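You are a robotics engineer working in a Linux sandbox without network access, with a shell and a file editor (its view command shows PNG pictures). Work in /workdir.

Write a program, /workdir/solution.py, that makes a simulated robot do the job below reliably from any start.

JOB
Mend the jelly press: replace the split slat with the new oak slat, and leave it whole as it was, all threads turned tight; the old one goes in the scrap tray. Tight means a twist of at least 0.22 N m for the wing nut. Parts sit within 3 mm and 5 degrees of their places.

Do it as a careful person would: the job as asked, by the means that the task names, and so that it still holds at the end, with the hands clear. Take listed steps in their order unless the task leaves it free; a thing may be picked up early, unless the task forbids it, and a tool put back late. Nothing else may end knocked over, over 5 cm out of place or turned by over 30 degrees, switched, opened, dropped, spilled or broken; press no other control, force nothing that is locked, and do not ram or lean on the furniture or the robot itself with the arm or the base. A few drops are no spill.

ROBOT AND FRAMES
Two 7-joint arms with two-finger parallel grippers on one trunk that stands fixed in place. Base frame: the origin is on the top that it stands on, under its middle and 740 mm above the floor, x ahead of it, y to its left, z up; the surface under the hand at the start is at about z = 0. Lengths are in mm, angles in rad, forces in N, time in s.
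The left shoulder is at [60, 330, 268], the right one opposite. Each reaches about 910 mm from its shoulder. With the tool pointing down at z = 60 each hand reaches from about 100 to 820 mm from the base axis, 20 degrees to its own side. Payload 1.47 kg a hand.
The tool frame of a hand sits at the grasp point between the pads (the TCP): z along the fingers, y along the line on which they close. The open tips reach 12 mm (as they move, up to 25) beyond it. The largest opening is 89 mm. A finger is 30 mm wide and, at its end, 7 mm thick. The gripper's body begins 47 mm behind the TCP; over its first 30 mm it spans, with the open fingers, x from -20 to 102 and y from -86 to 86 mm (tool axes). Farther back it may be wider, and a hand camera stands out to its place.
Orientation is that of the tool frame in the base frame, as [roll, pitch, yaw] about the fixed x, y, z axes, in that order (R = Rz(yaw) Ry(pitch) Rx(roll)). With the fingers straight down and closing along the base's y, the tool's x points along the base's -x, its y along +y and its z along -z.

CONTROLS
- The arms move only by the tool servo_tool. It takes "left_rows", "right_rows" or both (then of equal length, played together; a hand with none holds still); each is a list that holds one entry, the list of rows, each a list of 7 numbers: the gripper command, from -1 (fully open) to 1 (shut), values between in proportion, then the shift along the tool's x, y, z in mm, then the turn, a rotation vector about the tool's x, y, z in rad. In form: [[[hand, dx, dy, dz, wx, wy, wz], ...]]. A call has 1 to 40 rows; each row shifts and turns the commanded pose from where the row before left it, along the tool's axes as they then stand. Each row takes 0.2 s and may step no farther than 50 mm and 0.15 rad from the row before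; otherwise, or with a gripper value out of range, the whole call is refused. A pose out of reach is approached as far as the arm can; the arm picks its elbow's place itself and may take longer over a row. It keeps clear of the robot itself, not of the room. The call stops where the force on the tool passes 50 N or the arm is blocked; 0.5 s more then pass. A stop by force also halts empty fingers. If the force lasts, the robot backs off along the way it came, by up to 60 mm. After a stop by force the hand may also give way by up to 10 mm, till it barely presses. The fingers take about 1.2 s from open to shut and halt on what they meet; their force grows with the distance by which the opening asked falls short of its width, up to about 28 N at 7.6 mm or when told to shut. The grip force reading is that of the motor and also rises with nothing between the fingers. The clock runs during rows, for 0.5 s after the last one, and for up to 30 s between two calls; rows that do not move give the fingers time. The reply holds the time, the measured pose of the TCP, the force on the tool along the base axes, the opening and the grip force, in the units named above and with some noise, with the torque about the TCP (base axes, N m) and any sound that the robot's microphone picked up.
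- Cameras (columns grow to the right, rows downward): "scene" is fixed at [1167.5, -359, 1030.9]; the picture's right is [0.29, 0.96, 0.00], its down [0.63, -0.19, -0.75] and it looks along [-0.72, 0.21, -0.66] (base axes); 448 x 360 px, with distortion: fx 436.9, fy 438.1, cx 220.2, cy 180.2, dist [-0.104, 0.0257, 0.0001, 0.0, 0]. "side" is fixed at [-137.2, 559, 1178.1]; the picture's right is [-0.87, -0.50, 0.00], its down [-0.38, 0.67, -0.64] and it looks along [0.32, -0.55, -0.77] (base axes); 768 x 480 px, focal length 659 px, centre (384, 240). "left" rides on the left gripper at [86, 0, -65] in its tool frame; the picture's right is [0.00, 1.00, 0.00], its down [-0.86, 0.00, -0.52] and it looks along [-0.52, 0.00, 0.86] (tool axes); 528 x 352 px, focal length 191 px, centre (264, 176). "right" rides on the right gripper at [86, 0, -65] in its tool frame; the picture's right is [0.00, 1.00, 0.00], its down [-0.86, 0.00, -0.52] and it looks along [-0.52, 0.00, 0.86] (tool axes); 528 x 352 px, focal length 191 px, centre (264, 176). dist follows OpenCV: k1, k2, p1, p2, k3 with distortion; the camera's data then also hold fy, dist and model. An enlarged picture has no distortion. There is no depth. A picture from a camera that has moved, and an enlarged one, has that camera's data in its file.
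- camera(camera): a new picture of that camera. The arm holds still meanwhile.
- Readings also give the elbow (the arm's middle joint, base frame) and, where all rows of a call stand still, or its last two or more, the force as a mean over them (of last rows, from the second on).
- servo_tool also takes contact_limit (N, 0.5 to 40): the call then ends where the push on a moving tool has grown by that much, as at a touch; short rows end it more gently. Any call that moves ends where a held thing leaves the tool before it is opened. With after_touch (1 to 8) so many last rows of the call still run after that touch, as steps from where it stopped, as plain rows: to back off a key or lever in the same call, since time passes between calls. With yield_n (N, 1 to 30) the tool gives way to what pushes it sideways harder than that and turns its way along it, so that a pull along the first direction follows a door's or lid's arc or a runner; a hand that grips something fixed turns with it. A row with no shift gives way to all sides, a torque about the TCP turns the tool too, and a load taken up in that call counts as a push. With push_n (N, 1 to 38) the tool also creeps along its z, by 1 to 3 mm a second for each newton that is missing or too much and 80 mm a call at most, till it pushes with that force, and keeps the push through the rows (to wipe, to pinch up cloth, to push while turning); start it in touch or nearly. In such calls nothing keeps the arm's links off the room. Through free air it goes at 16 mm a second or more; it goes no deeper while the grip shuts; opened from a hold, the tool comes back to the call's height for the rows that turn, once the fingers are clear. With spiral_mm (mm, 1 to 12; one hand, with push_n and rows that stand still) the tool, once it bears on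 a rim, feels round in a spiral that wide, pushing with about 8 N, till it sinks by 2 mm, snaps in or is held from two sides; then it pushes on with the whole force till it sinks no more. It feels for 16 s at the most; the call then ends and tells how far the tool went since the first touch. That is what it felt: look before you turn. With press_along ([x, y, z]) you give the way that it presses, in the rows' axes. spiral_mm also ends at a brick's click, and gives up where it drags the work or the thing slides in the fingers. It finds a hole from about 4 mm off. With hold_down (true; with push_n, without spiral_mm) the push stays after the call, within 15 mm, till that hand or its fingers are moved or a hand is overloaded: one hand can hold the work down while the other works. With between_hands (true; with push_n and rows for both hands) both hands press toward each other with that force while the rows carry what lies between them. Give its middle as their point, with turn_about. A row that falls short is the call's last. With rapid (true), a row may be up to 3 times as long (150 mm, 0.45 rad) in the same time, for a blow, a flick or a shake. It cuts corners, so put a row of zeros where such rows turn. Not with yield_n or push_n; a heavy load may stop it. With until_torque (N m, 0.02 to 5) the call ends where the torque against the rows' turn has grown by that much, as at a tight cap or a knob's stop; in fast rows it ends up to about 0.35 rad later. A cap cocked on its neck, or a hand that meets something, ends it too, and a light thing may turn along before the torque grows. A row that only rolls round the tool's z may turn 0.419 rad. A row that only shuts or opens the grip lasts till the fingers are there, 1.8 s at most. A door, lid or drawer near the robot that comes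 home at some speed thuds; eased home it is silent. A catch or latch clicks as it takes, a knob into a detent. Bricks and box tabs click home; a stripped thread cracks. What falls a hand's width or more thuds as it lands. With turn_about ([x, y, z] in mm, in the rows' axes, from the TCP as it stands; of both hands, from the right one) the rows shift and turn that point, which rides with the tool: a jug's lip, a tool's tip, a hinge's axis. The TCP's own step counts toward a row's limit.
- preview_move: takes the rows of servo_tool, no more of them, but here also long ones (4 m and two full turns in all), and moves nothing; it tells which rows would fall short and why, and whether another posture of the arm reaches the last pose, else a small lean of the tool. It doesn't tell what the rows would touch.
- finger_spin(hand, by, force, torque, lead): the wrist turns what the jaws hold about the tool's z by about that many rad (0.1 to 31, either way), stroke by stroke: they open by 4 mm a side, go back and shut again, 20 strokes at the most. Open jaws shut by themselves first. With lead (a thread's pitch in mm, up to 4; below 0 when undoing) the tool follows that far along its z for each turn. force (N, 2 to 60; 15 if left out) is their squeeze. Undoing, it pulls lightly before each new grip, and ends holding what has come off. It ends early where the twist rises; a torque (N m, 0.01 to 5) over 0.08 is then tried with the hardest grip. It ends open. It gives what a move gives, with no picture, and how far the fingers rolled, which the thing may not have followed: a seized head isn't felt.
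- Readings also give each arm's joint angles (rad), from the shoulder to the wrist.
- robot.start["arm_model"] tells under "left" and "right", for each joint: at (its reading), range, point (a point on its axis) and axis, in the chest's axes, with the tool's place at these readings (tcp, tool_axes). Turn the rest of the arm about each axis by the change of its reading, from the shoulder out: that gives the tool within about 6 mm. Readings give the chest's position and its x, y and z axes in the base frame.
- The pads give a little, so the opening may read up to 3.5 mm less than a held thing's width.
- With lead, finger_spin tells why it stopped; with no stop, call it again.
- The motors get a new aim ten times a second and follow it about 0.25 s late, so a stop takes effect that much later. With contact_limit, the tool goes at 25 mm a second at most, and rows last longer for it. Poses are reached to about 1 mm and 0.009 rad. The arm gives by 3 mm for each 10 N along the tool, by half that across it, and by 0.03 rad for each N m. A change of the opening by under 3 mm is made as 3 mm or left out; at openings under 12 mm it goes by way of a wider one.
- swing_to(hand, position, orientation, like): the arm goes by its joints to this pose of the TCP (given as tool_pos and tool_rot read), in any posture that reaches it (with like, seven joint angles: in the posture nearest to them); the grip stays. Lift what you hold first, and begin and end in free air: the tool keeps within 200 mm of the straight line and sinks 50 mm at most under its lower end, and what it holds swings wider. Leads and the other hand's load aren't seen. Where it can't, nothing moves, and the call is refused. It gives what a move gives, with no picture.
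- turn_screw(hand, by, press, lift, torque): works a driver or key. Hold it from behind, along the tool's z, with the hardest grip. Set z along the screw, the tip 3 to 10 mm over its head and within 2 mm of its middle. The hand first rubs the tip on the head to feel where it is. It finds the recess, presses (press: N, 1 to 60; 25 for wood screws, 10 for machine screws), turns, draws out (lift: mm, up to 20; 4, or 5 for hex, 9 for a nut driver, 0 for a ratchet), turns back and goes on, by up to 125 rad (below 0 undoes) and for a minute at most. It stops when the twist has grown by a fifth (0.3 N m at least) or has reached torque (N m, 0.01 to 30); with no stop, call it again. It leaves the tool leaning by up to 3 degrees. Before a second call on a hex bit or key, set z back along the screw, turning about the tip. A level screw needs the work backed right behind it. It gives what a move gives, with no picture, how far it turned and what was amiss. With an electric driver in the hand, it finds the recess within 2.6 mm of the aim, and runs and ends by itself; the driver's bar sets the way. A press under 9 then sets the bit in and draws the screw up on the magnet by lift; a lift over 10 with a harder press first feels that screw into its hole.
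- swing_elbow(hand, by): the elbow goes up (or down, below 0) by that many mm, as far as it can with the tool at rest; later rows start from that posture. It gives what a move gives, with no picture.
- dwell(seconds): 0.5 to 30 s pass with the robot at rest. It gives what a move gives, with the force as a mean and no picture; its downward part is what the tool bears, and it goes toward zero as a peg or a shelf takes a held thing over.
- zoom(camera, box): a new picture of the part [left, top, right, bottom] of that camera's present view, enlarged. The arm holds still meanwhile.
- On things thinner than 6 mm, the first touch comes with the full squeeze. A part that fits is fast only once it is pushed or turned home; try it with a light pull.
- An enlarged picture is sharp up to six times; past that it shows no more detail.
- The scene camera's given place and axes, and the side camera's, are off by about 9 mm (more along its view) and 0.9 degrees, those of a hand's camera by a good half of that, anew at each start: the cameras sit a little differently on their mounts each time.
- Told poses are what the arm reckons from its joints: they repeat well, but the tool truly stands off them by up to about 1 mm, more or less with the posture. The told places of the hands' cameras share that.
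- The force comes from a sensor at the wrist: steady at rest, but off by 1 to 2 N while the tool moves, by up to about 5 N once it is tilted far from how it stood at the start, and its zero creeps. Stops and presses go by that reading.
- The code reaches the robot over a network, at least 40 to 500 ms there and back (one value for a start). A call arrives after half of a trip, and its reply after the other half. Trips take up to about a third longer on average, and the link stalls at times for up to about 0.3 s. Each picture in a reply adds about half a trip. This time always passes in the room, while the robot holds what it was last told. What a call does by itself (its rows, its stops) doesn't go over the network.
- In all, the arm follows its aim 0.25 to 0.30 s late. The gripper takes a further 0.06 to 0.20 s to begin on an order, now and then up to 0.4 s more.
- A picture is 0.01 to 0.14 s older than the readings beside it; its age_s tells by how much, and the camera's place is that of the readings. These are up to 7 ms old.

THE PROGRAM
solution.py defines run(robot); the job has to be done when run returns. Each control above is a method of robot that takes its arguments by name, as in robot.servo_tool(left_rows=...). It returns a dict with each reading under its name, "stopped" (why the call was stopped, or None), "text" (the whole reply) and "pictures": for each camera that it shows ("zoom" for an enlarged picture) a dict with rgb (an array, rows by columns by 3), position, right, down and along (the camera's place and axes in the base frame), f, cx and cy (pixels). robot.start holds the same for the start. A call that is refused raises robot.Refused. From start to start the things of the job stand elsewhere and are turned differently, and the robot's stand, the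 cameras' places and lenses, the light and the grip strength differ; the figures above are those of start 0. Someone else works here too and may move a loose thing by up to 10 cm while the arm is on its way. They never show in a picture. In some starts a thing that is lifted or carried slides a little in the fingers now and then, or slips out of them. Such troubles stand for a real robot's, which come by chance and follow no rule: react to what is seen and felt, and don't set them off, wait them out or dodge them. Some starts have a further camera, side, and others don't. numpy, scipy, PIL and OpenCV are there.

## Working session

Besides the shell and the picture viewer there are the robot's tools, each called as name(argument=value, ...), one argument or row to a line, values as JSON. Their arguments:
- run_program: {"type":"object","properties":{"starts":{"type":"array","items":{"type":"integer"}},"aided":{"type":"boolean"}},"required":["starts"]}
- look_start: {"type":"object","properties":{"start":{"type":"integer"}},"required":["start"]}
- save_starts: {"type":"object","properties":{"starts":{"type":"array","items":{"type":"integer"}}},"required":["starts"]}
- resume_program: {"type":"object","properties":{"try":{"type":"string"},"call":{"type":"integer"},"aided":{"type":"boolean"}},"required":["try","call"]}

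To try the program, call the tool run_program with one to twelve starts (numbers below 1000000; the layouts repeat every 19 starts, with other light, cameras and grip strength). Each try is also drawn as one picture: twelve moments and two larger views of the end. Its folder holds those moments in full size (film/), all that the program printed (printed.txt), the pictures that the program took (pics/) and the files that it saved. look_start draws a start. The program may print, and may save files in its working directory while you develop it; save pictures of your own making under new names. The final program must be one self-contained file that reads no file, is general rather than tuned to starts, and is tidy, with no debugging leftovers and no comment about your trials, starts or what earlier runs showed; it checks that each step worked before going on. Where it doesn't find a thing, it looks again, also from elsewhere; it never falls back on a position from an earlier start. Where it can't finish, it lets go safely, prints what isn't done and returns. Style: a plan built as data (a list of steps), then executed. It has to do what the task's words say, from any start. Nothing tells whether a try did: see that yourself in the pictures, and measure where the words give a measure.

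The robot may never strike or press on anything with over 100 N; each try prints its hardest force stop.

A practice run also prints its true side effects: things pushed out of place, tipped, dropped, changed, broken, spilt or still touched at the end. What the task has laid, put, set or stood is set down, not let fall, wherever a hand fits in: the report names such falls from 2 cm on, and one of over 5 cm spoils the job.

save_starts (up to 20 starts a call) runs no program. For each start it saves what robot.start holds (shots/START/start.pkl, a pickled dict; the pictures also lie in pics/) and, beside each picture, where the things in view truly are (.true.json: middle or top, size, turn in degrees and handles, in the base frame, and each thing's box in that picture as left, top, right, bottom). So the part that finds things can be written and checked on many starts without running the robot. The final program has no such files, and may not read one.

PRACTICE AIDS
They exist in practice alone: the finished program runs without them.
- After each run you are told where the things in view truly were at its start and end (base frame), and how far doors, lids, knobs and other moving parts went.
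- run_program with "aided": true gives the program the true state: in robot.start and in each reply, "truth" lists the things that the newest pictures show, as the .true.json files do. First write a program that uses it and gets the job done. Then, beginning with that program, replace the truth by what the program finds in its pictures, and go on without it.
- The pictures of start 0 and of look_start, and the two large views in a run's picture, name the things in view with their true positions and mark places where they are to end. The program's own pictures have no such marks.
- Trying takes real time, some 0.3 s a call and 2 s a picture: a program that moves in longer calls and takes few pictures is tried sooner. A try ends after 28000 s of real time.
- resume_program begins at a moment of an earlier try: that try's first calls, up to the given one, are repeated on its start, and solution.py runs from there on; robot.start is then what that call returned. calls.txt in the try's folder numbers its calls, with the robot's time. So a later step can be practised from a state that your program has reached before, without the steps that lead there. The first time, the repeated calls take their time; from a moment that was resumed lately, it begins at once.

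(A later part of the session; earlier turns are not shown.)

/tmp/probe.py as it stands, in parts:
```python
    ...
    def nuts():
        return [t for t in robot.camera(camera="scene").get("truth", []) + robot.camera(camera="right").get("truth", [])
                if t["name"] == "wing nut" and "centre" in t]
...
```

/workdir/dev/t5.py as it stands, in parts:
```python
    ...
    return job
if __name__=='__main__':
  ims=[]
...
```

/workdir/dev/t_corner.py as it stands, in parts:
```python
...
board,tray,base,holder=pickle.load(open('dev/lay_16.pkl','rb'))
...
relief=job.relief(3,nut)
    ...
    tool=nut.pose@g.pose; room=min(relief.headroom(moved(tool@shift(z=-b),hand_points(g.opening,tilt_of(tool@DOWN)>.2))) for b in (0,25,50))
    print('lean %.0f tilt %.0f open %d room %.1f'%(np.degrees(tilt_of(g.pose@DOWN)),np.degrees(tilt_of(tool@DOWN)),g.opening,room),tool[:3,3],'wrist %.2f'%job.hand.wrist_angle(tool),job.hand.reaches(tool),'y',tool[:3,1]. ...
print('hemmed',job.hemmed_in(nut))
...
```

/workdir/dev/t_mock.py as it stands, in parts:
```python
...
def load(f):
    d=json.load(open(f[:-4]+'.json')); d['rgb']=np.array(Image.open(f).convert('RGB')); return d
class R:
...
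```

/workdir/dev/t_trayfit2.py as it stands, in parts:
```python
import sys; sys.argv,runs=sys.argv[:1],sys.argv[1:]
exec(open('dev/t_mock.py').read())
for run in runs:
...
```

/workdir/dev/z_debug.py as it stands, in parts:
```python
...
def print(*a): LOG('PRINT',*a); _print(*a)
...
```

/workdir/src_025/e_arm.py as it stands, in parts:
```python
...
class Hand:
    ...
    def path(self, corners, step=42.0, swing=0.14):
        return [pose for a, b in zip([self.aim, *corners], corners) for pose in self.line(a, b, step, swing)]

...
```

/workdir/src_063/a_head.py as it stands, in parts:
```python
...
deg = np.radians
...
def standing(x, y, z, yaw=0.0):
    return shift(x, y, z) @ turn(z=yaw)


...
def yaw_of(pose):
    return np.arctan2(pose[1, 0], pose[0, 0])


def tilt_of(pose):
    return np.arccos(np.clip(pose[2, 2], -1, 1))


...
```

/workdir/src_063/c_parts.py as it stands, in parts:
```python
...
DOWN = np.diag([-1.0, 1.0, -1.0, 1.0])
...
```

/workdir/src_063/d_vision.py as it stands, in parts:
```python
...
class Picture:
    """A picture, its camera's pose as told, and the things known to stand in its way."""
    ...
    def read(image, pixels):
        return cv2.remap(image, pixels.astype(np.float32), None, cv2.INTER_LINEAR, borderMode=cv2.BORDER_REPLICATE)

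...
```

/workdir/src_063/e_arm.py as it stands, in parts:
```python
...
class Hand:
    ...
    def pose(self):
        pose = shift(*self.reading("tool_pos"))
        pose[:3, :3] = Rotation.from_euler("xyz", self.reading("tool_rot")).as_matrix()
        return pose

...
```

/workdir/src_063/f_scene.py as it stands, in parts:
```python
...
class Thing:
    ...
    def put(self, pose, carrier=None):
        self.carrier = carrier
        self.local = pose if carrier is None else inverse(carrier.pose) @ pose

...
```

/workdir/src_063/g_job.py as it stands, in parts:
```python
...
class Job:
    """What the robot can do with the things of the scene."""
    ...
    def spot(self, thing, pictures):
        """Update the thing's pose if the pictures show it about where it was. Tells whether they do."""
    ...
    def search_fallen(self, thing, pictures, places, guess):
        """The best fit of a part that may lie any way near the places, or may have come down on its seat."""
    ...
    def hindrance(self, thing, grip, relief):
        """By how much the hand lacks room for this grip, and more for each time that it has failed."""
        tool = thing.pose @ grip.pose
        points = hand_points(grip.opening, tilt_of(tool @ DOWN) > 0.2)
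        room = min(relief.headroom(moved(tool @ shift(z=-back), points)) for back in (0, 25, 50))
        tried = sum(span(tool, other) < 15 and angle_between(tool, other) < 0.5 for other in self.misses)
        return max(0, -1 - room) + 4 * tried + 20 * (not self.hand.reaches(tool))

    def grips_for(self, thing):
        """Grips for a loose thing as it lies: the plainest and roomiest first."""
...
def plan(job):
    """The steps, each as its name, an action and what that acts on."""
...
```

View /tmp/sheet_280.png

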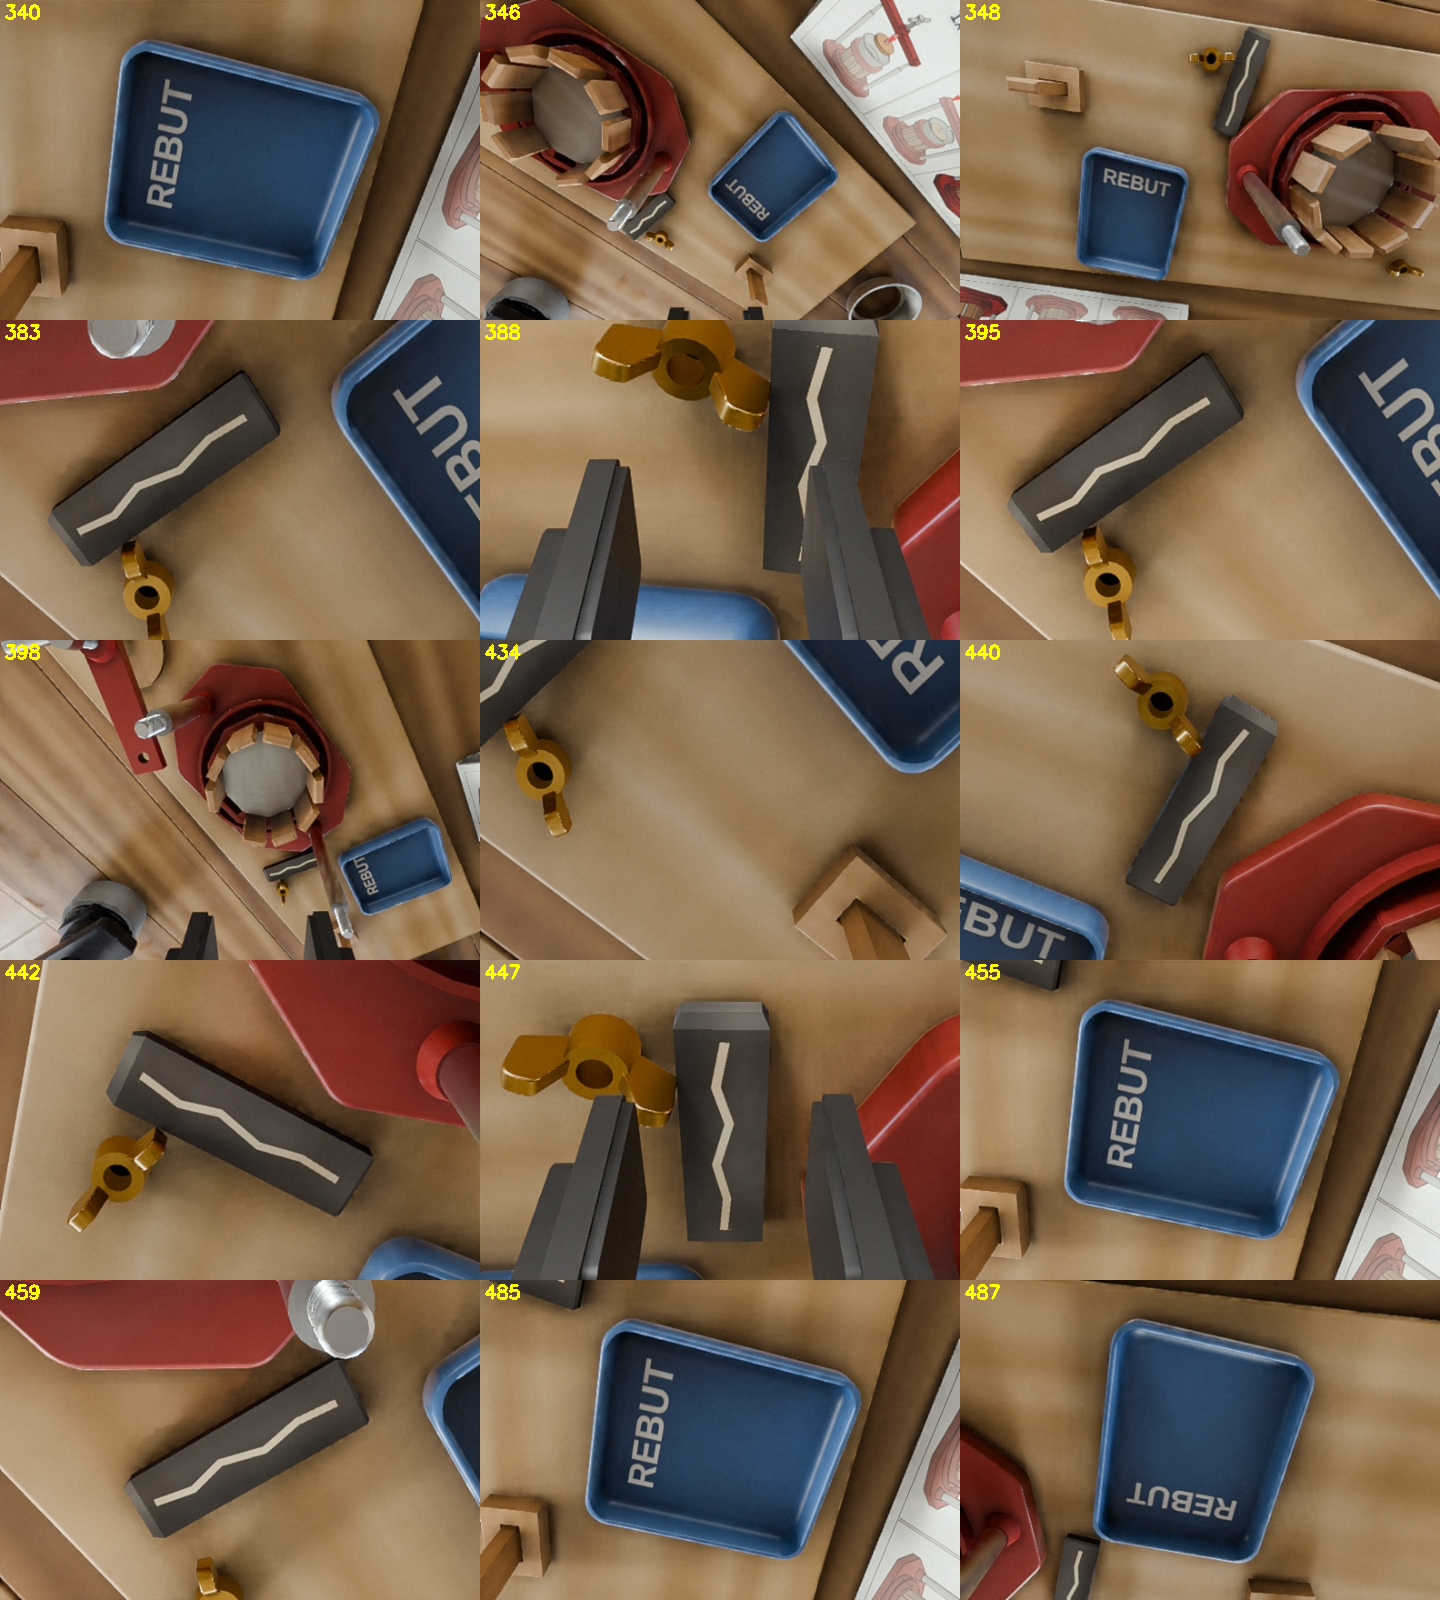

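```bash
cd /workdir && cat dev/t_corner.py; cat dev/h_drop.py; cat > dev/s280.py <<'E'
import sys; sys.argv=sys.argv[:1]
exec(open('dev/t_mock.py').read())
import os
run='runs/063_start280'
job=Job(R(run)); sc=job.scene
if not os.path.exists('/tmp/s280.pkl'):
    for _,a,*args in plan(job)[:3]: a(*args)
    pickle.dump((job.eyes.mount,sc.base.pose,sc.board.pose,sc.tray.pose,sc.holder.pose,sc.new_slat.pose),open('/tmp/s280.pkl','wb'))
job.eyes.mount,*poses=pickle.load(open('/tmp/s280.pkl','rb'))
for t,p in zip((sc.base,sc.board,sc.tray,sc.holder,sc.new_slat),poses): t.put(p)
sc.yoke.put(standing(261,212,12,deg(-111))); sc.hoop.put(standing(232,-474,0)); sc.collar.put(standing(349,-410,0))
sc.nuts[0].put(standing(393,168,12,deg(97))); sc.nuts[1].put(standing(232,-100,12,deg(-114)))
s=min(sc.slats,key=lambda s:np.linalg.norm(s.pose[:2,3]-[260,44])); sc.slats.remove(s); sc.things.remove(s); sc.seats[sc.new_slat]=sc.seats[sc.split_slat]=sc.seats.pop(s)
slat=sc.split_slat; slat.put(standing(270,-70,12))
pics=[Picture(load(run+'/pics/%03d_zoom.png'%k),job.eyes.mount) for k in (440,442)]
f=job.search_fallen(slat,pics,[np.array([270,-70,12.])],slat.pose); slat.put(f.pose); print('slat',f.share,slat.middle,np.round(f.pose,2))
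print(job.spot(sc.nuts[1],pics),sc.nuts[1].pose[:3,3],np.degrees(yaw_of(sc.nuts[1].pose)))
def show(th,*without):
    rel=job.relief(3,th,*without)
    gs=job.grips_for(th); hs=[job.hindrance(th,g,rel) for g in gs]
    for h,k in sorted((h,k) for k,h in enumerate(hs))[:5]:
        g=gs[k]; T=th.pose@g.pose; print('   rank',k,'h %.1f'%h,'open',g.opening,'tilt %.0f'%np.degrees(tilt_of(T@DOWN)),np.round(T[:3,3]),np.round(T[:3,2],2))
if __name__=='__main__':
    print('slat'); show(slat); print('slat without nut'); show(slat,sc.nuts[1]); print('nut'); show(sc.nuts[1])
E
python dev/s280.py
```

```text
import sys,glob,json,pickle; sys.path.insert(0,'.')
from solution import *
from PIL import Image
np.set_printoptions(precision=1,suppress=True,linewidth=200)
def load(f):
    d=json.load(open(f[:-4]+'.json')); d['rgb']=np.array(Image.open(f).convert('RGB')); return Picture(d,np.eye(4))
class R: start=pickle.load(open('shots/0/start.pkl','rb'))
job=Job(R()); sc=job.scene
board,tray,base,holder=pickle.load(open('dev/lay_16.pkl','rb'))
sc.board.put(board); sc.tray.put(tray); sc.base.put(base); sc.holder.put(holder)
nut=sc.nuts[1]; sc.nuts[0].put(standing(373,65,12)); nut.put(standing(254,-496,0))
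for n in (518,533):
    p=load(f'runs/059_start244/pics/{n}_zoom.png')
    found=[f for rest in NUT.rests for f in distinct(job.candidates(nut,NUT.shape,[p],[np.array([254,-496,0.])],2.5,*rest),NUT.shape,2.5,4)]
    f=best_fit([p],NUT.shape,found,LYING,2.5,(),None,20); print(n,f.share,f.weakest,moved(f.pose,NUT.shape.middle),np.degrees(tilt_of(f.pose)),f.pose[:3,:3].T.round(2).tolist())
nut.put(shift(*(np.array([254,-496,8])-moved(f.pose,NUT.shape.middle)))@f.pose); nut.put(raised(nut.pose,-nut.points[:,2].min()))
print('board corners',moved(board,np.c_[oblong(*BOARD_HALF),[12]*4]))
pickle.dump(nut.pose,open('/tmp/nut244.pkl','wb'))
relief=job.relief(3,nut)
for g in job.grips_for(nut)[:20]:
    tool=nut.pose@g.pose; room=min(relief.headroom(moved(tool@shift(z=-b),hand_points(g.opening,tilt_of(tool@DOWN)>.2))) for b in (0,25,50))
    print('lean %.0f tilt %.0f open %d room %.1f'%(np.degrees(tilt_of(g.pose@DOWN)),np.degrees(tilt_of(tool@DOWN)),g.opening,room),tool[:3,3],'wrist %.2f'%job.hand.wrist_angle(tool),job.hand.reaches(tool),'y',tool[:3,1].round(2).tolist())
print('hemmed',job.hemmed_in(nut))
job.hand.grip=lambda o:None
def trav(t): print('tool',t[:3,3],np.degrees(split_yaw(t)[0]),job.hand.wrist_angle(t))
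job.travel=trav; job.lower=lambda *a:True; job.hand.slide=lambda w,f:print('way',w); job.hand.move=lambda *a:None; job.require=lambda t:None
job.slide_out(nut)
_plan0=_plan
def _plan(job):
    sc=job.scene; steps=_plan0(job); rng=np.random.default_rng(int(np.asarray(job.robot.start['pictures']['right']['rgb'],float).sum()))
    what=_WHAT[int(rng.integers(len(_WHAT)))]; th={'nut':sc.nuts[1],'slat':sc.new_slat,'yoke':sc.yoke,'collar':sc.collar,'hoop':sc.hoop}[what]
    LOG('HARNESS',what)
    pre={'nut':steps[:3]+steps[4:5],'slat':steps[:3],'yoke':steps[:6],'collar':steps[:7],'hoop':steps[:8]}[what]
    def trial():
        todo=[1]
        def deliver(t):
            if todo and not t.askew:
                todo.pop(); h=job.hand
                P=[p for p in itertools.islice(job.parking_places(t),120) if 200<p[0,3]<420 and -330<p[1,3]<120] or [t.pose]
                p=P[int(rng.integers(len(P)))]; a=rng.uniform(0,6.28)
                tool=raised(p,rng.uniform(*_H))@inverse(t.local); tool=shift(*tool[:3,3])@turn(_TILT*np.cos(a),_TILT*np.sin(a),0)@shift(*-tool[:3,3])@tool
                job.travel(tool); h.reply=job.robot.servo_tool(right_rows=[[[-.6]+[0]*6]]); LOG('INJECT drop',t.name,_pp(t.pose)); h.play([h.aim])
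            job.park(t)
        job.bring(th,deliver); LOG('RECOVERED')
    return pre+[('trial %d'%k,trial) for k in range(_TRIALS)]
slat 0.8113207547169812 [269.48532061 -73.3546776   16.02121716] [[-1.700e-01  0.000e+00 -9.900e-01  3.089e+02]
 [-9.900e-01  1.000e-02  1.700e-01 -8.018e+01]
 [ 1.000e-02  1.000e+00 -0.000e+00  1.603e+01]
 [ 0.000e+00  0.000e+00  0.000e+00  1.000e+00]]
True [238.52940683 -97.64206859  12.24824877] -118.1657221066151
slat
   rank 0 h 18.9 open 33 tilt 1 [246. -69.  39.] [-0.   -0.01 -1.  ]
   rank 1 h 19.0 open 33 tilt 1 [246. -69.  39.] [-0.   -0.01 -1.  ]
   rank 2 h 78.3 open 33 tilt 22 [252. -70.  43.] [-0.37  0.05 -0.93]
   rank 3 h 122.3 open 33 tilt 22 [252. -70.  43.] [-0.37  0.05 -0.93]
   rank 4 h 132.2 open 33 tilt 20 [240. -68.  43.] [ 0.34 -0.07 -0.94]
slat without nut
   rank 0 h 0.0 open 33 tilt 1 [246. -69.  39.] [-0.   -0.01 -1.  ]
   rank 1 h 0.0 open 33 tilt 1 [246. -69.  39.] [-0.   -0.01 -1.  ]
   rank 2 h 78.3 open 33 tilt 22 [252. -70.  43.] [-0.37  0.05 -0.93]
   rank 3 h 122.3 open 33 tilt 22 [252. -70.  43.] [-0.37  0.05 -0.93]
   rank 4 h 132.2 open 33 tilt 20 [240. -68.  43.] [ 0.34 -0.07 -0.94]
nut
   rank 0 h 0.0 open 32 tilt 10 [ 237. -100.   42.] [ 0.08  0.15 -0.98]
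   rank 2 h 2.5 open 50 tilt 0 [238. -98.  40.] [ 0.  0. -1.]
   rank 3 h 2.5 open 50 tilt 0 [238. -98.  40.] [ 0.  0. -1.]
   rank 4 h 3.9 open 50 tilt 20 [ 243. -100.   42.] [-0.3   0.16 -0.94]
   rank 5 h 3.9 open 50 tilt 20 [ 243. -100.   42.] [-0.3   0.16 -0.94]
```

```bash
cd /workdir && cmp solution.py clean_063.py && echo same && wc -l src/*.py solution.py && cat build.sh && ls dev runs | head -150
```

```text
same
    97 src/a_head.py
   128 src/b_shape.py
   154 src/c_parts.py
   263 src/d_vision.py
   178 src/e_arm.py
   203 src/f_scene.py
   828 src/g_job.py
  1851 solution.py
  3702 total
#!/bin/bash
cd /workdir; cat src/[a-y]_*.py "$@" > solution.py; python -c "import solution"
dev:
D.json
base.py
cal0.npz
dims.py
ed.py
ex1.py
ex10.py
ex11.py
ex12.py
ex13.py
ex14.py
ex15.py
ex2.py
ex3.py
ex4.py
ex5.py
ex6.py
ex7.py
ex8.py
ex9.py
fitstat.py
fitstat2.py
h_244.py
h_drop.py
h_grip.py
kin.py
lay_0.pkl
lay_1.pkl
lay_10.pkl
lay_11.pkl
lay_12.pkl
lay_13.pkl
lay_14.pkl
lay_15.pkl
lay_16.pkl
lay_17.pkl
lay_18.pkl
lay_2.pkl
lay_3.pkl
lay_4.pkl
lay_5.pkl
lay_6.pkl
lay_7.pkl
lay_8.pkl
lay_9.pkl
lib.py
lint.py
mont.py
ortho.py
s280.py
sheet.py
show.sh
steps.sh
t1.py
t10.py
t11.py
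t12.py
t13.py
t2.py
t3.py
t4.py
t5.py
t6.py
t7.py
t8.py
t9.py
t_corner.py
t_mock.py
t_tray.py
t_trayfit.py
t_trayfit2.py
trays.py
z_debug.py

runs:
002_start0
003_start0
004_start0
005_start0
006_start0
007_start0
008_start0
009_start0
010_start0
011_start0
012_start0
013_start1
013_start2
013_start3
013_start4
013_start5
013_start6
013_start7
013_start8
014_start0
015_start0
015_start10
015_start11
015_start12
015_start15
015_start16
015_start18
015_start6
016_start10
017_start0
018_start0
019_start0
020_start0
020_start1
020_start10
020_start16
020_start2
020_start3
020_start6
020_start7
021_start0
021_start11
021_start12
021_start13
021_start14
021_start2
021_start3
021_start4
021_start5
021_start6
021_start8
021_start9
022_start19
022_start20
022_start21
022_start25
022_start26
022_start28
022_start29
022_start30
022_start34
022_start35
022_start36
022_start37
023_start2
023_start21
023_start22
023_start24
023_start25
023_start27
023_start31
023_start32
023_start33
023_start36
```

```bash
cd /workdir && sed -n 1,420p src/g_job.py
```

```text
# ---------------------------------------------------------------- the job

GOOD_FIT = 0.45         # the share of a thing's edges that has to be seen
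TRIES = 8               # for each part that is moved
TIGHT = 0.55            # N m at the wrist, well over the 0.22 that a wing nut needs
STROKE_OPENING = 46.0   # wide enough for the fingers to turn round the wings


class Job:
    """What the robot can do with the things of the scene."""

    def __init__(self, robot):
        self.robot = robot
        self.hand, self.idle_hand = Hand(robot, "right"), Hand(robot, "left")
        self.eyes = Eyes(robot, self.hand)
        self.scene = Scene()
        self.misses = []

    @property
    def held(self):
        return next((thing for thing in self.scene.things if thing.carrier is self.hand), None)

    # ------------------------------------------------------------ getting about

    def relief(self, margin, *without):
        return Relief(self.scene, self.scene.apart_from(self.hand, *without), margin)

    def route(self, goal):
        """Poses along a low way to a safe height over goal, above the press and wherever loose things may be now."""
        scene, hand = self.scene, self.hand
        relief = Relief(scene, scene.apart_from(hand) + [thing.range for thing in scene.loose], 14)
        points = hand_points(round(hand.width))
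        if self.held:
            points = np.vstack([points, moved(self.held.local, self.held.kind.shape.skin())])
        way = [hand.aim, *hand.line(hand.aim, goal, 10, 0.045)]
        needed = np.array([pose[2, 3] + max(0, 20 - relief.headroom(moved(pose, points))) for pose in way])
        apart = np.abs(np.arange(len(way))[:, None] - np.arange(len(way)))
        levels = (needed - 10 * np.maximum(apart - 3, 0)).max(1)
        way = [raised(pose, level - pose[2, 3]) for pose, level in zip(way, levels)]
        end = raised(goal, needed[-1] - goal[2, 3])
        return [*hand.line(hand.aim, way[0]), *way[3:-1:3], way[-1], *hand.line(way[-1], end)]

    def cross(self, goal):
        self.hand.follow(self.route(goal))

    def travel(self, goal):
        """Go to goal from above, feeling the last part of the way down."""
        hand = self.hand
        if span(hand.aim, goal) > 8 or angle_between(hand.aim, goal) > 0.1:
            self.cross(goal)
        if hand.aim[2, 3] <= goal[2, 3] + 1:
            hand.move(goal)
        elif hand.feel(goal, 8, 5.0):
            raise Trouble("something stood in the way")

    def can_travel(self, *poses):
        way = self.route(poses[0])
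        for pose in poses:
            way += self.hand.line(way[-1], pose)
        return self.hand.can_follow(way)

    def can_come_in(self, tool):
        return self.can_travel(tool @ shift(z=-60), tool)

    def lower(self, goal, limit=3.0, step=1.0):
        """Feel toward goal till something bears the hand twice at the same height. Tells whether it does."""
        for _ in range(4):
            height = self.hand.pose[2, 3]
            if not self.hand.feel(goal, limit, step):
                return False
            if height - self.hand.pose[2, 3] < 1.0:
                break
        return True

    def withdraw(self, height=330):
        hand = self.hand
        hand.play(hand.line(hand.aim, raised(hand.aim, max(0, height - hand.aim[2, 3]))))

    def unwind(self):
        """The arm's joints drift toward their ends as it works. Where they have gone far, swing them back."""
        hand = self.hand
        if hand.drift > 1.0:
            self.withdraw(420)
            with contextlib.suppress(self.robot.Refused):
                hand.swing(hand.vantage(hand.pose[:3, 3], 420, 0.0))

    # ------------------------------------------------------------ finding things

    def look_at(self, points, wrist, height=300):
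        """A picture of the points from above."""
        self.cross(self.hand.vantage(points.mean(0), height, wrist))
        return self.eyes.picture(points, 20)

    def fit_near(self, thing, pictures, play, reach=12.0):
        """Fit the thing, with what rides on it, near where it is thought to be."""
        shape, others, kind = self.scene.body(thing), self.scene.apart_from(thing), thing.kind
        play = play if kind.looks else (*play[:5], 1e-6)
        fit = best_fit(pictures, shape, [(0, thing.pose)], play, 2.0, others, kind.colour)
        if fit.share < 0.62:
            step, pivot = max(reach / 6, 1.0), shift(*thing.middle)
            ways = turns(moved(inverse(pivot) @ thing.pose, shape.points), step, 1.0 if kind.looks else 0)
            found = scan(pictures, shape, [pivot @ way @ inverse(pivot) @ thing.pose for way in ways],
                         grid(reach, step), step)
            fit = max(fit, best_fit(pictures, shape, found, play, step, others, kind.colour, 3), key=lambda f: f.share)
        if kind is SLAT and tilt_of(fit.pose) > 1:
            fit = max(fit, refine(pictures, shape, fit.pose @ END_FOR_END, play, others), key=lambda f: f.share)
        return fit

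    def spot(self, thing, pictures):
        """Update the thing's pose if the pictures show it about where it was. Tells whether they do."""
        grounded = self.scene.grounded(thing.pose)
        if thing in self.scene.loose and tilt_of(thing.pose) < 0.05 and abs(grounded[2, 3] - thing.pose[2, 3]) < 2.5:
            thing.put(grounded)
        fit = self.fit_near(thing, pictures, thing.play)
        if fit.share >= GOOD_FIT:
            thing.update(fit.pose)
        return fit.share >= GOOD_FIT

    def candidates(self, thing, shape, pictures, places, step, tilt=0, spin=0):
        """(score, pose) for the shape resting that way on the ground within 70 mm of the places."""
        scene, found, rest = self.scene, [], shape.resting(turn(x=deg(tilt)) @ turn(z=deg(spin)))
        ways = turns(moved(rest, shape.points), step, 2 * np.pi if tilt else np.pi * bool(thing.kind.looks))
        skins = [moved(pose, other.skin()) for other, pose in scene.apart_from(thing)]
        taken = cKDTree(np.vstack([np.empty((0, 3)), *skins]))
        for place in places:
            origin = np.r_[place[:2], scene.ground(place)]
            spots = origin + grid(70, step)
            spots[:, 2] = scene.ground(spots)
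            spots = spots[(taken.query(spots + moved(rest, shape.middle))[0] > 7) & (spots[:, 0] < scene.back + 35)]
            poses = [shift(*origin) @ way @ rest for way in ways]
            found += scan(pictures, shape, poses, spots - origin, step, thing.kind.colour)
        return found

    def search(self, thing, pictures, places, step, shape=None):
        """The best fit of the thing standing upright near the places."""
        shape = shape or self.scene.body(thing)
        found = self.candidates(thing, shape, pictures, places, step)
        return best_fit(pictures, shape, found, ON_LEVEL, step, self.scene.apart_from(thing), thing.kind.colour)

    def search_fallen(self, thing, pictures, places, guess):
        """The best fit of a part that may lie any way near the places, or may have come down on its seat."""
        scene, kind, others = self.scene, thing.kind, self.scene.apart_from(thing)
        step = 2.5 if kind is NUT else 3.5
        groups = [self.candidates(thing, kind.shape, pictures, places, step, *rest) for rest in kind.rests]
        if thing in scene.seats:
            offsets = np.vstack([grid(24, step) + height * UP for height in np.arange(0, 40, 4)])
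            spins = turns(kind.shape.points, step, np.pi if kind is NUT else 0.3 * bool(kind.looks))
            poses = [scene.seat_of(thing) @ shift(*kind.shape.middle) @ turn(*tilt) @ spin @ shift(*-kind.shape.middle)
                     for tilt in grid(0.3, 0.15) for spin in spins]
            groups.append(scan(pictures, kind.shape, poses, offsets, step, kind.colour))
        found = [(np.inf, guess), *(find for group in groups for find in distinct(group, kind.shape, step, 5))]
        fit = best_fit(pictures, kind.shape, found, FREE, step, others, kind.colour, 25)
        upright = refine(pictures, kind.shape, scene.grounded(fit.pose), NEARLY_LEVEL, others, (4, 2.5, 1.5, 0.8, 0.5))
        return upright if tilt_of(fit.pose) < 0.15 and upright.share > 0.8 * fit.share > 0 else fit

    def sightings(self, thing, everywhere):
        """Fits of the thing where it was, then round about, then all over the table. A glimpse earns a closer look."""
        scene, last = self.scene, thing.middle
        yield self.fit_near(thing, [self.look_at(thing.points, 0.0)], thing.play)
        areas = moved(scene.board.pose, grid(BOARD_HALF + 50, 250))
        areas = sorted(areas, key=lambda area: np.linalg.norm(area - last))
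        for round_, area in enumerate([last, last, *areas * everywhere]):
            places, corners = (np.c_[area[:2] + oblong(half, half), np.full(4, BOARD_TOP)] for half in (60, 120))
            pictures = [self.look_at(corners, wrist) for wrist in ((-1.6, 1.5) if round_ % 2 else (0.0, -2.6))]
            if not thing.kind.grips:
                yield self.search(thing, pictures, places, 3 if thing is scene.holder else 6)
            elif (glimpse := self.search_fallen(thing, pictures, places, thing.pose)).share > 0.25:
                points = moved(glimpse.pose, thing.kind.shape.points)
                pictures = [self.look_at(points, wrist, 220) for wrist in ((0.0, 1.5) if round_ % 2 else (-2.6, -1.0))]
                yield self.search_fallen(thing, pictures, [points.mean(0)], glimpse.pose)

    def find(self, thing, everywhere=True):
        """Look for the thing, and tell whether it was found."""
        scene = self.scene
        for fit in self.sightings(thing, everywhere):
            weakest = 0.25 if thing is scene.split_slat or fit.share > 0.68 else 0.37
            if fit.share > GOOD_FIT and fit.weakest > weakest and fit.count > 80:
                scene.settle(thing, fit.pose)
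                return True
        return False

    def seen_in_tray(self, slat):
        """Look whether the slat hides part of the tray's blue floor. The lettering there is too thin to count."""
        tray = self.scene.tray
        pictures = [self.look_at(tray.points, wrist, 200) for wrist in (-1.2, 0.4)]
        if not self.spot(tray, pictures):
            return False
        floor = moved(tray.pose, grid((54, 44), 1) + TRAY_FLOOR * UP)
        for picture in pictures:
            seen = picture.shows(picture.project(floor))
            seen &= in_sight(floor, picture.eye, [*picture.blockers, *self.scene.apart_from(slat, tray)])
            hidden = seen & (picture.sample(picture.mask(is_blue), floor, np.zeros((1, 3)))[0] == 0)
            if cv2.erode(np.uint8(hidden).reshape(109, 89), np.ones((5, 5))).sum() < 200:
                return False
        slat.put(tray.pose @ shift(z=TRAY_FLOOR) @ SLAT_SHAPE.resting(turn(y=np.pi / 2)), tray)
        return True

    def require(self, thing):
        if not self.find(thing):
            raise Lost(f"the {thing.name} was not found")

    def review(self, thing):
        """After a mishap, back off and see anew where everything is."""
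        scene = self.scene
        if not self.held:
            self.hand.grip(thing.grip.opening)
        self.withdraw()
        self.unwind()
        if thing.carrier is None and not (thing is scene.split_slat and self.seen_in_tray(thing)):
            self.require(thing)
        self.require(scene.base)
        if thing.carrier is scene.base:
            self.require(thing)
        for other in scene.loose:
            if other is not thing:
                self.find(other, everywhere=False)

    def overview(self, round_):
        """Two pictures that cover the table, taken from other places in each round."""
        pictures = []
        for place in ([(300, 80), (300, -260)], [(380, -120), (300, 200)], [(240, -60), (380, -380)])[round_]:
            self.withdraw()
            self.hand.move(self.hand.vantage(place, 430, (-2.4, 2.4, 0.0)[round_]))
            pictures.append(self.eyes.picture())
        return pictures

    def survey(self):
        """Find the board and the press, and calibrate the camera on the press."""
        scene = self.scene
        self.idle_hand.move(pointing((260, 520, 450), 0))
        self.hand.grip(FULL_OPENING)
        for round_ in range(3):
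            pictures = self.overview(round_)
            self.find_board(pictures)
            press = self.search(scene.base, pictures, moved(scene.board.pose, grid(BOARD_HALF - 20, 130)), 10)
            if press.count:
                scene.base.put(facing_right(press.pose))
                if self.calibrate(pictures) and self.find_board(pictures):
                    return
            scene.base.put(None)
        raise Trouble("the press was not found")

    def find_board(self, pictures):
        """Take over the board's likeliest pose. Tells whether the pictures bear it out."""
        ways = [standing(320, -30, 0, -np.pi / 2) @ way for way in turns(BOARD.shape.points, 12, np.pi / 2)]
        found = scan(pictures, BOARD.shape, ways, grid((150, 220), 12), 12)
        fit = best_fit(pictures, BOARD.shape, found, ON_LEVEL, 12, self.scene.apart_from())
        self.scene.board.put(fit.pose)
        return fit.share > GOOD_FIT

    def calibrate(self, overview):
        """Find the camera's true mount from views of the press all round. Tells whether they agree."""
        base = self.scene.base
        press, pictures, fits = self.scene.body(base), [], []
        poses = [base.pose @ way for way in turns(press.points, 3, 0.4)]
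        offsets = np.vstack([grid(45, 3) + height * UP for height in np.arange(-30, 31, 4)])
        for wrist in (-2.35, -0.8, 0.8, 2.35):
            view = [self.look_at(moved(base.pose, press.points), wrist, 320)]
            fit = best_fit(view, press, scan(view, press, poses, offsets, 3), FREE, 3, tries=3)
            pictures += view
            fits.append(refine(view, press, fit.pose, FREE, (), (4, 3, 2, 1)).pose)
        guess, mount = reconcile(pictures, fits, press.skin(30), base.pose)
        for picture in pictures + overview:
            picture.camera = picture.told @ mount
        (pose,), mount = adjust(pictures + overview, [(press, guess)], [(20, 20, 1e-3, 0.005, 0.005, 0.3)],
                                (4, 4, 3, 2, 1.5, 1, 0.7, 0.5), calibrate=True)
        agree = min(judge([picture], press, pose).share for picture in pictures) > GOOD_FIT
        if agree:
            self.eyes.mount = mount
            base.put(pose)
        return agree

    def find_tray(self):
        """From afar the tray's length may pass for its width, so it gets a closer look."""
        scene = self.scene
        places = moved(scene.board.pose, grid(BOARD_HALF + 110, 130))
        for round_ in (1, 0, 2):
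            glimpse = self.search(scene.tray, self.overview(round_), places, 8)
            if glimpse.share > GOOD_FIT:
                points = moved(glimpse.pose, TRAY.shape.points)
                pictures = [self.look_at(points, wrist) for wrist in (-1.2, 0.4)]
                fit = self.search(scene.tray, pictures, [points.mean(0)], 4)
                if fit.share > 0.35:
                    return scene.tray.put(fit.pose)
        raise Trouble("the scrap tray was not found")

    def find_new_slat(self):
        """The new slat stands in a holder somewhere on the board."""
        scene = self.scene
        both = Shape.joined(SLAT_SHAPE, [(HOLDER.shape, np.eye(4))])
        for wrist, along in itertools.product((2.2, -1.9, 0.8, -0.6), (170, -170)):
            places = moved(scene.board.pose, grid((130, 70), 130) + [along, 0, 0])
            picture = self.look_at(np.concatenate([places + offset for offset in grid(50, 50)]), wrist, 330)
            fit = self.search(scene.new_slat, [picture], places, 3, both)
            if fit.share > 0.52 and fit.count > 100:
                scene.new_slat.put(facing_right(fit.pose))
                return scene.holder.put(fit.pose)
        raise Trouble("the new slat was not found")

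    def find_split_slat(self):
        """The split slat is the grey one among the oak ones."""
        scene = self.scene
        for wrist in (-2.0, 1.0, -0.5, 2.5):
            picture = self.look_at(np.concatenate([slat.points for slat in scene.slats]), wrist, 290)
            if not self.spot(scene.base, [picture]):
                self.require(scene.base)
                continue
            colours = [picture.colours(picture.surface(SLAT_SHAPE, slat.pose, scene.apart_from(slat)))
                       for slat in scene.slats]
            warmth = [np.median(rgb[:, 0] - rgb[:, 2]) if len(rgb) else np.inf for rgb in colours]
            greyest, second = np.argsort(warmth)[:2]
            if warmth[greyest] < 0.6 * warmth[second]:
                slat = scene.slats.pop(greyest)
                scene.things.remove(slat)
                scene.seats[scene.new_slat] = scene.seats[scene.split_slat] = scene.seats.pop(slat)
                return scene.split_slat.put(slat.pose, scene.base)
        raise Trouble("no slat looked split")

    # ------------------------------------------------------------ taking things

    def best_way(self, thing, pose, grasp):
        """The least turn that leaves the thing, at pose in the press, looking the same and gives the hand room."""
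        relief, points = self.relief(4, thing), hand_points(thing.grip.opening)

        def cost(way):
            tool = pose @ way @ grasp
            return (np.linalg.norm(rotvec(way)) + 50 * (not self.hand.reaches(tool))
                    + max(0, 280 - self.idle_hand.distance(tool @ shift(z=-300))) / 20
                    + max(0, -relief.headroom(moved(tool, points[points[:, 2] < -30]))))

        ways = sorted(thing.likenesses(), key=cost)
        return next((way for way in ways[:12] if self.can_come_in(pose @ way @ grasp)), ways[0])

    def hindrance(self, thing, grip, relief):
        """By how much the hand lacks room for this grip, and more for each time that it has failed."""
        tool = thing.pose @ grip.pose
        points = hand_points(grip.opening, tilt_of(tool @ DOWN) > 0.2)
        room = min(relief.headroom(moved(tool @ shift(z=-back), points)) for back in (0, 25, 50))
        tried = sum(span(tool, other) < 15 and angle_between(tool, other) < 0.5 for other in self.misses)
        return max(0, -1 - room) + 4 * tried + 20 * (not self.hand.reaches(tool))

    def grips_for(self, thing):
        """Grips for a loose thing as it lies: the plainest and roomiest first."""
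        relief, floor, options = self.relief(3, thing), thing.points[:, 2].min(), []
        for grip in thing.possible_grips():
            tool, fingers = thing.pose @ grip.pose, hand_points(grip.width)
            lift = max(0, floor + 1.5 - moved(tool, fingers)[:, 2].min())
            tool, tilt, lean = raised(tool, lift), tilt_of(tool @ DOWN), tilt_of(grip.pose @ DOWN)
            if lift > 18 or tilt > deg(62) or moved(grip.rest @ grip.pose, fingers)[:, 2].min() < -11:
                continue
            grip = grip._replace(pose=inverse(thing.pose) @ tool, then=grip.then or (grip if lift > 3.5 else None))
            cost = (tilt + 2 * lean + 3 * (lean > deg(85)) + (grip.then is not None) * (3 + 4 * abs(tool[2, 1]))
                    + 0.3 * angle_between(grip.pose, thing.grip.pose) + self.hindrance(thing, grip, relief))
            options.append((cost, grip))
        return [grip for _, grip in sorted(options, key=lambda option: option[0])]

    def choose_grip(self, thing):
        if thing.carrier is self.scene.base:
            usual = thing.kind.grips[0] if thing.askew else thing.grip
            thing.grip = usual._replace(pose=self.best_way(thing, thing.pose, usual.pose) @ usual.pose)
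            return
        grip = next((grip for grip in self.grips_for(thing)[:16] if self.can_come_in(thing.pose @ grip.pose)), None)
        if grip is None:
            raise Trouble(f"the hand cannot get at the {thing.name}")
        thing.grip = grip

    def standoff(self, thing, height):
        """The pose on the way in to the chosen grip from which the tool is so high over the thing."""
        tool = thing.pose @ thing.grip.pose
        return tool @ shift(z=-max(thing.points[:, 2].max() + height - tool[2, 3], height / 2))

    def locate(self, thing):
        """Bring the open hand over the thing and see exactly how it stands."""
        for _ in range(3):
            self.choose_grip(thing)
            self.hand.grip(thing.grip.opening)
            self.travel(self.standoff(thing, 50))
            expected = thing.pose
            if not self.spot(thing, [self.eyes.picture(thing.points)]):
                break
            if span(expected, thing.pose) < 4 and angle_between(expected, thing.pose) < 0.5:
                return
        raise Trouble(f"the {thing.name} was not where it had been")

    def close_in(self, thing, tool):
        """From its standoff, bring the open fingers round the thing."""
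        hand, clear = self.hand, tool @ shift(z=(inverse(tool) @ self.standoff(thing, 30))[2, 3])
        hand.settle(clear)
        if hand.feel(tool, 5, 3.0) and np.linalg.norm((tool - hand.pose)[:3, 3]) > (4 if thing.askew else 2.5):
            hand.move(clear)
            raise Trouble(f"the fingers met something beside the {thing.name}")

    def squeeze(self, thing):
        hand, opening = self.hand, self.hand.opening
        hand.grip(0)
        if abs(hand.width - thing.grip.width) > 2.5:
            hand.grip(opening)
            raise Trouble(f"the fingers missed the {thing.name}")

    def hold(self, thing):
        """The thing rides with the hand from now on; the pads have centred it between them."""
        thing.put(thing.pose, self.hand)
        thing.local = shift(y=-moved(thing.local @ thing.grip.pose, PAD * UP)[1]) @ thing.local
        self.hand.least_width = 2.0

    def hemmed_in(self, thing):
        """Whether it is a small, low thing that lies where even the best grip is hindered."""
        if thing.carrier or thing in self.scene.big_parts or np.ptp(thing.points[:, 2]) > 26:
            return False
        return all(self.hindrance(thing, grip, self.relief(3, thing)) > 1 for grip in self.grips_for(thing)[:1])

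    def slide_out(self, thing):
        """Set the shut fingertips lightly on the thing and slide it toward open ground."""
        hand, relief, points = self.hand, self.relief(0, thing), thing.points
        top = points[points[:, 2] > points[:, 2].max() - 2].mean(0)
        clearance = relief.clearance(points[:, 2].min())
        turned = [turn(z=angle) for angle in np.arange(24) * np.pi / 12]

        def openness(way):
            room = np.minimum(clearance[relief.cells(top + np.outer([0.3, 0.6, 1.0], way))], 45)
```

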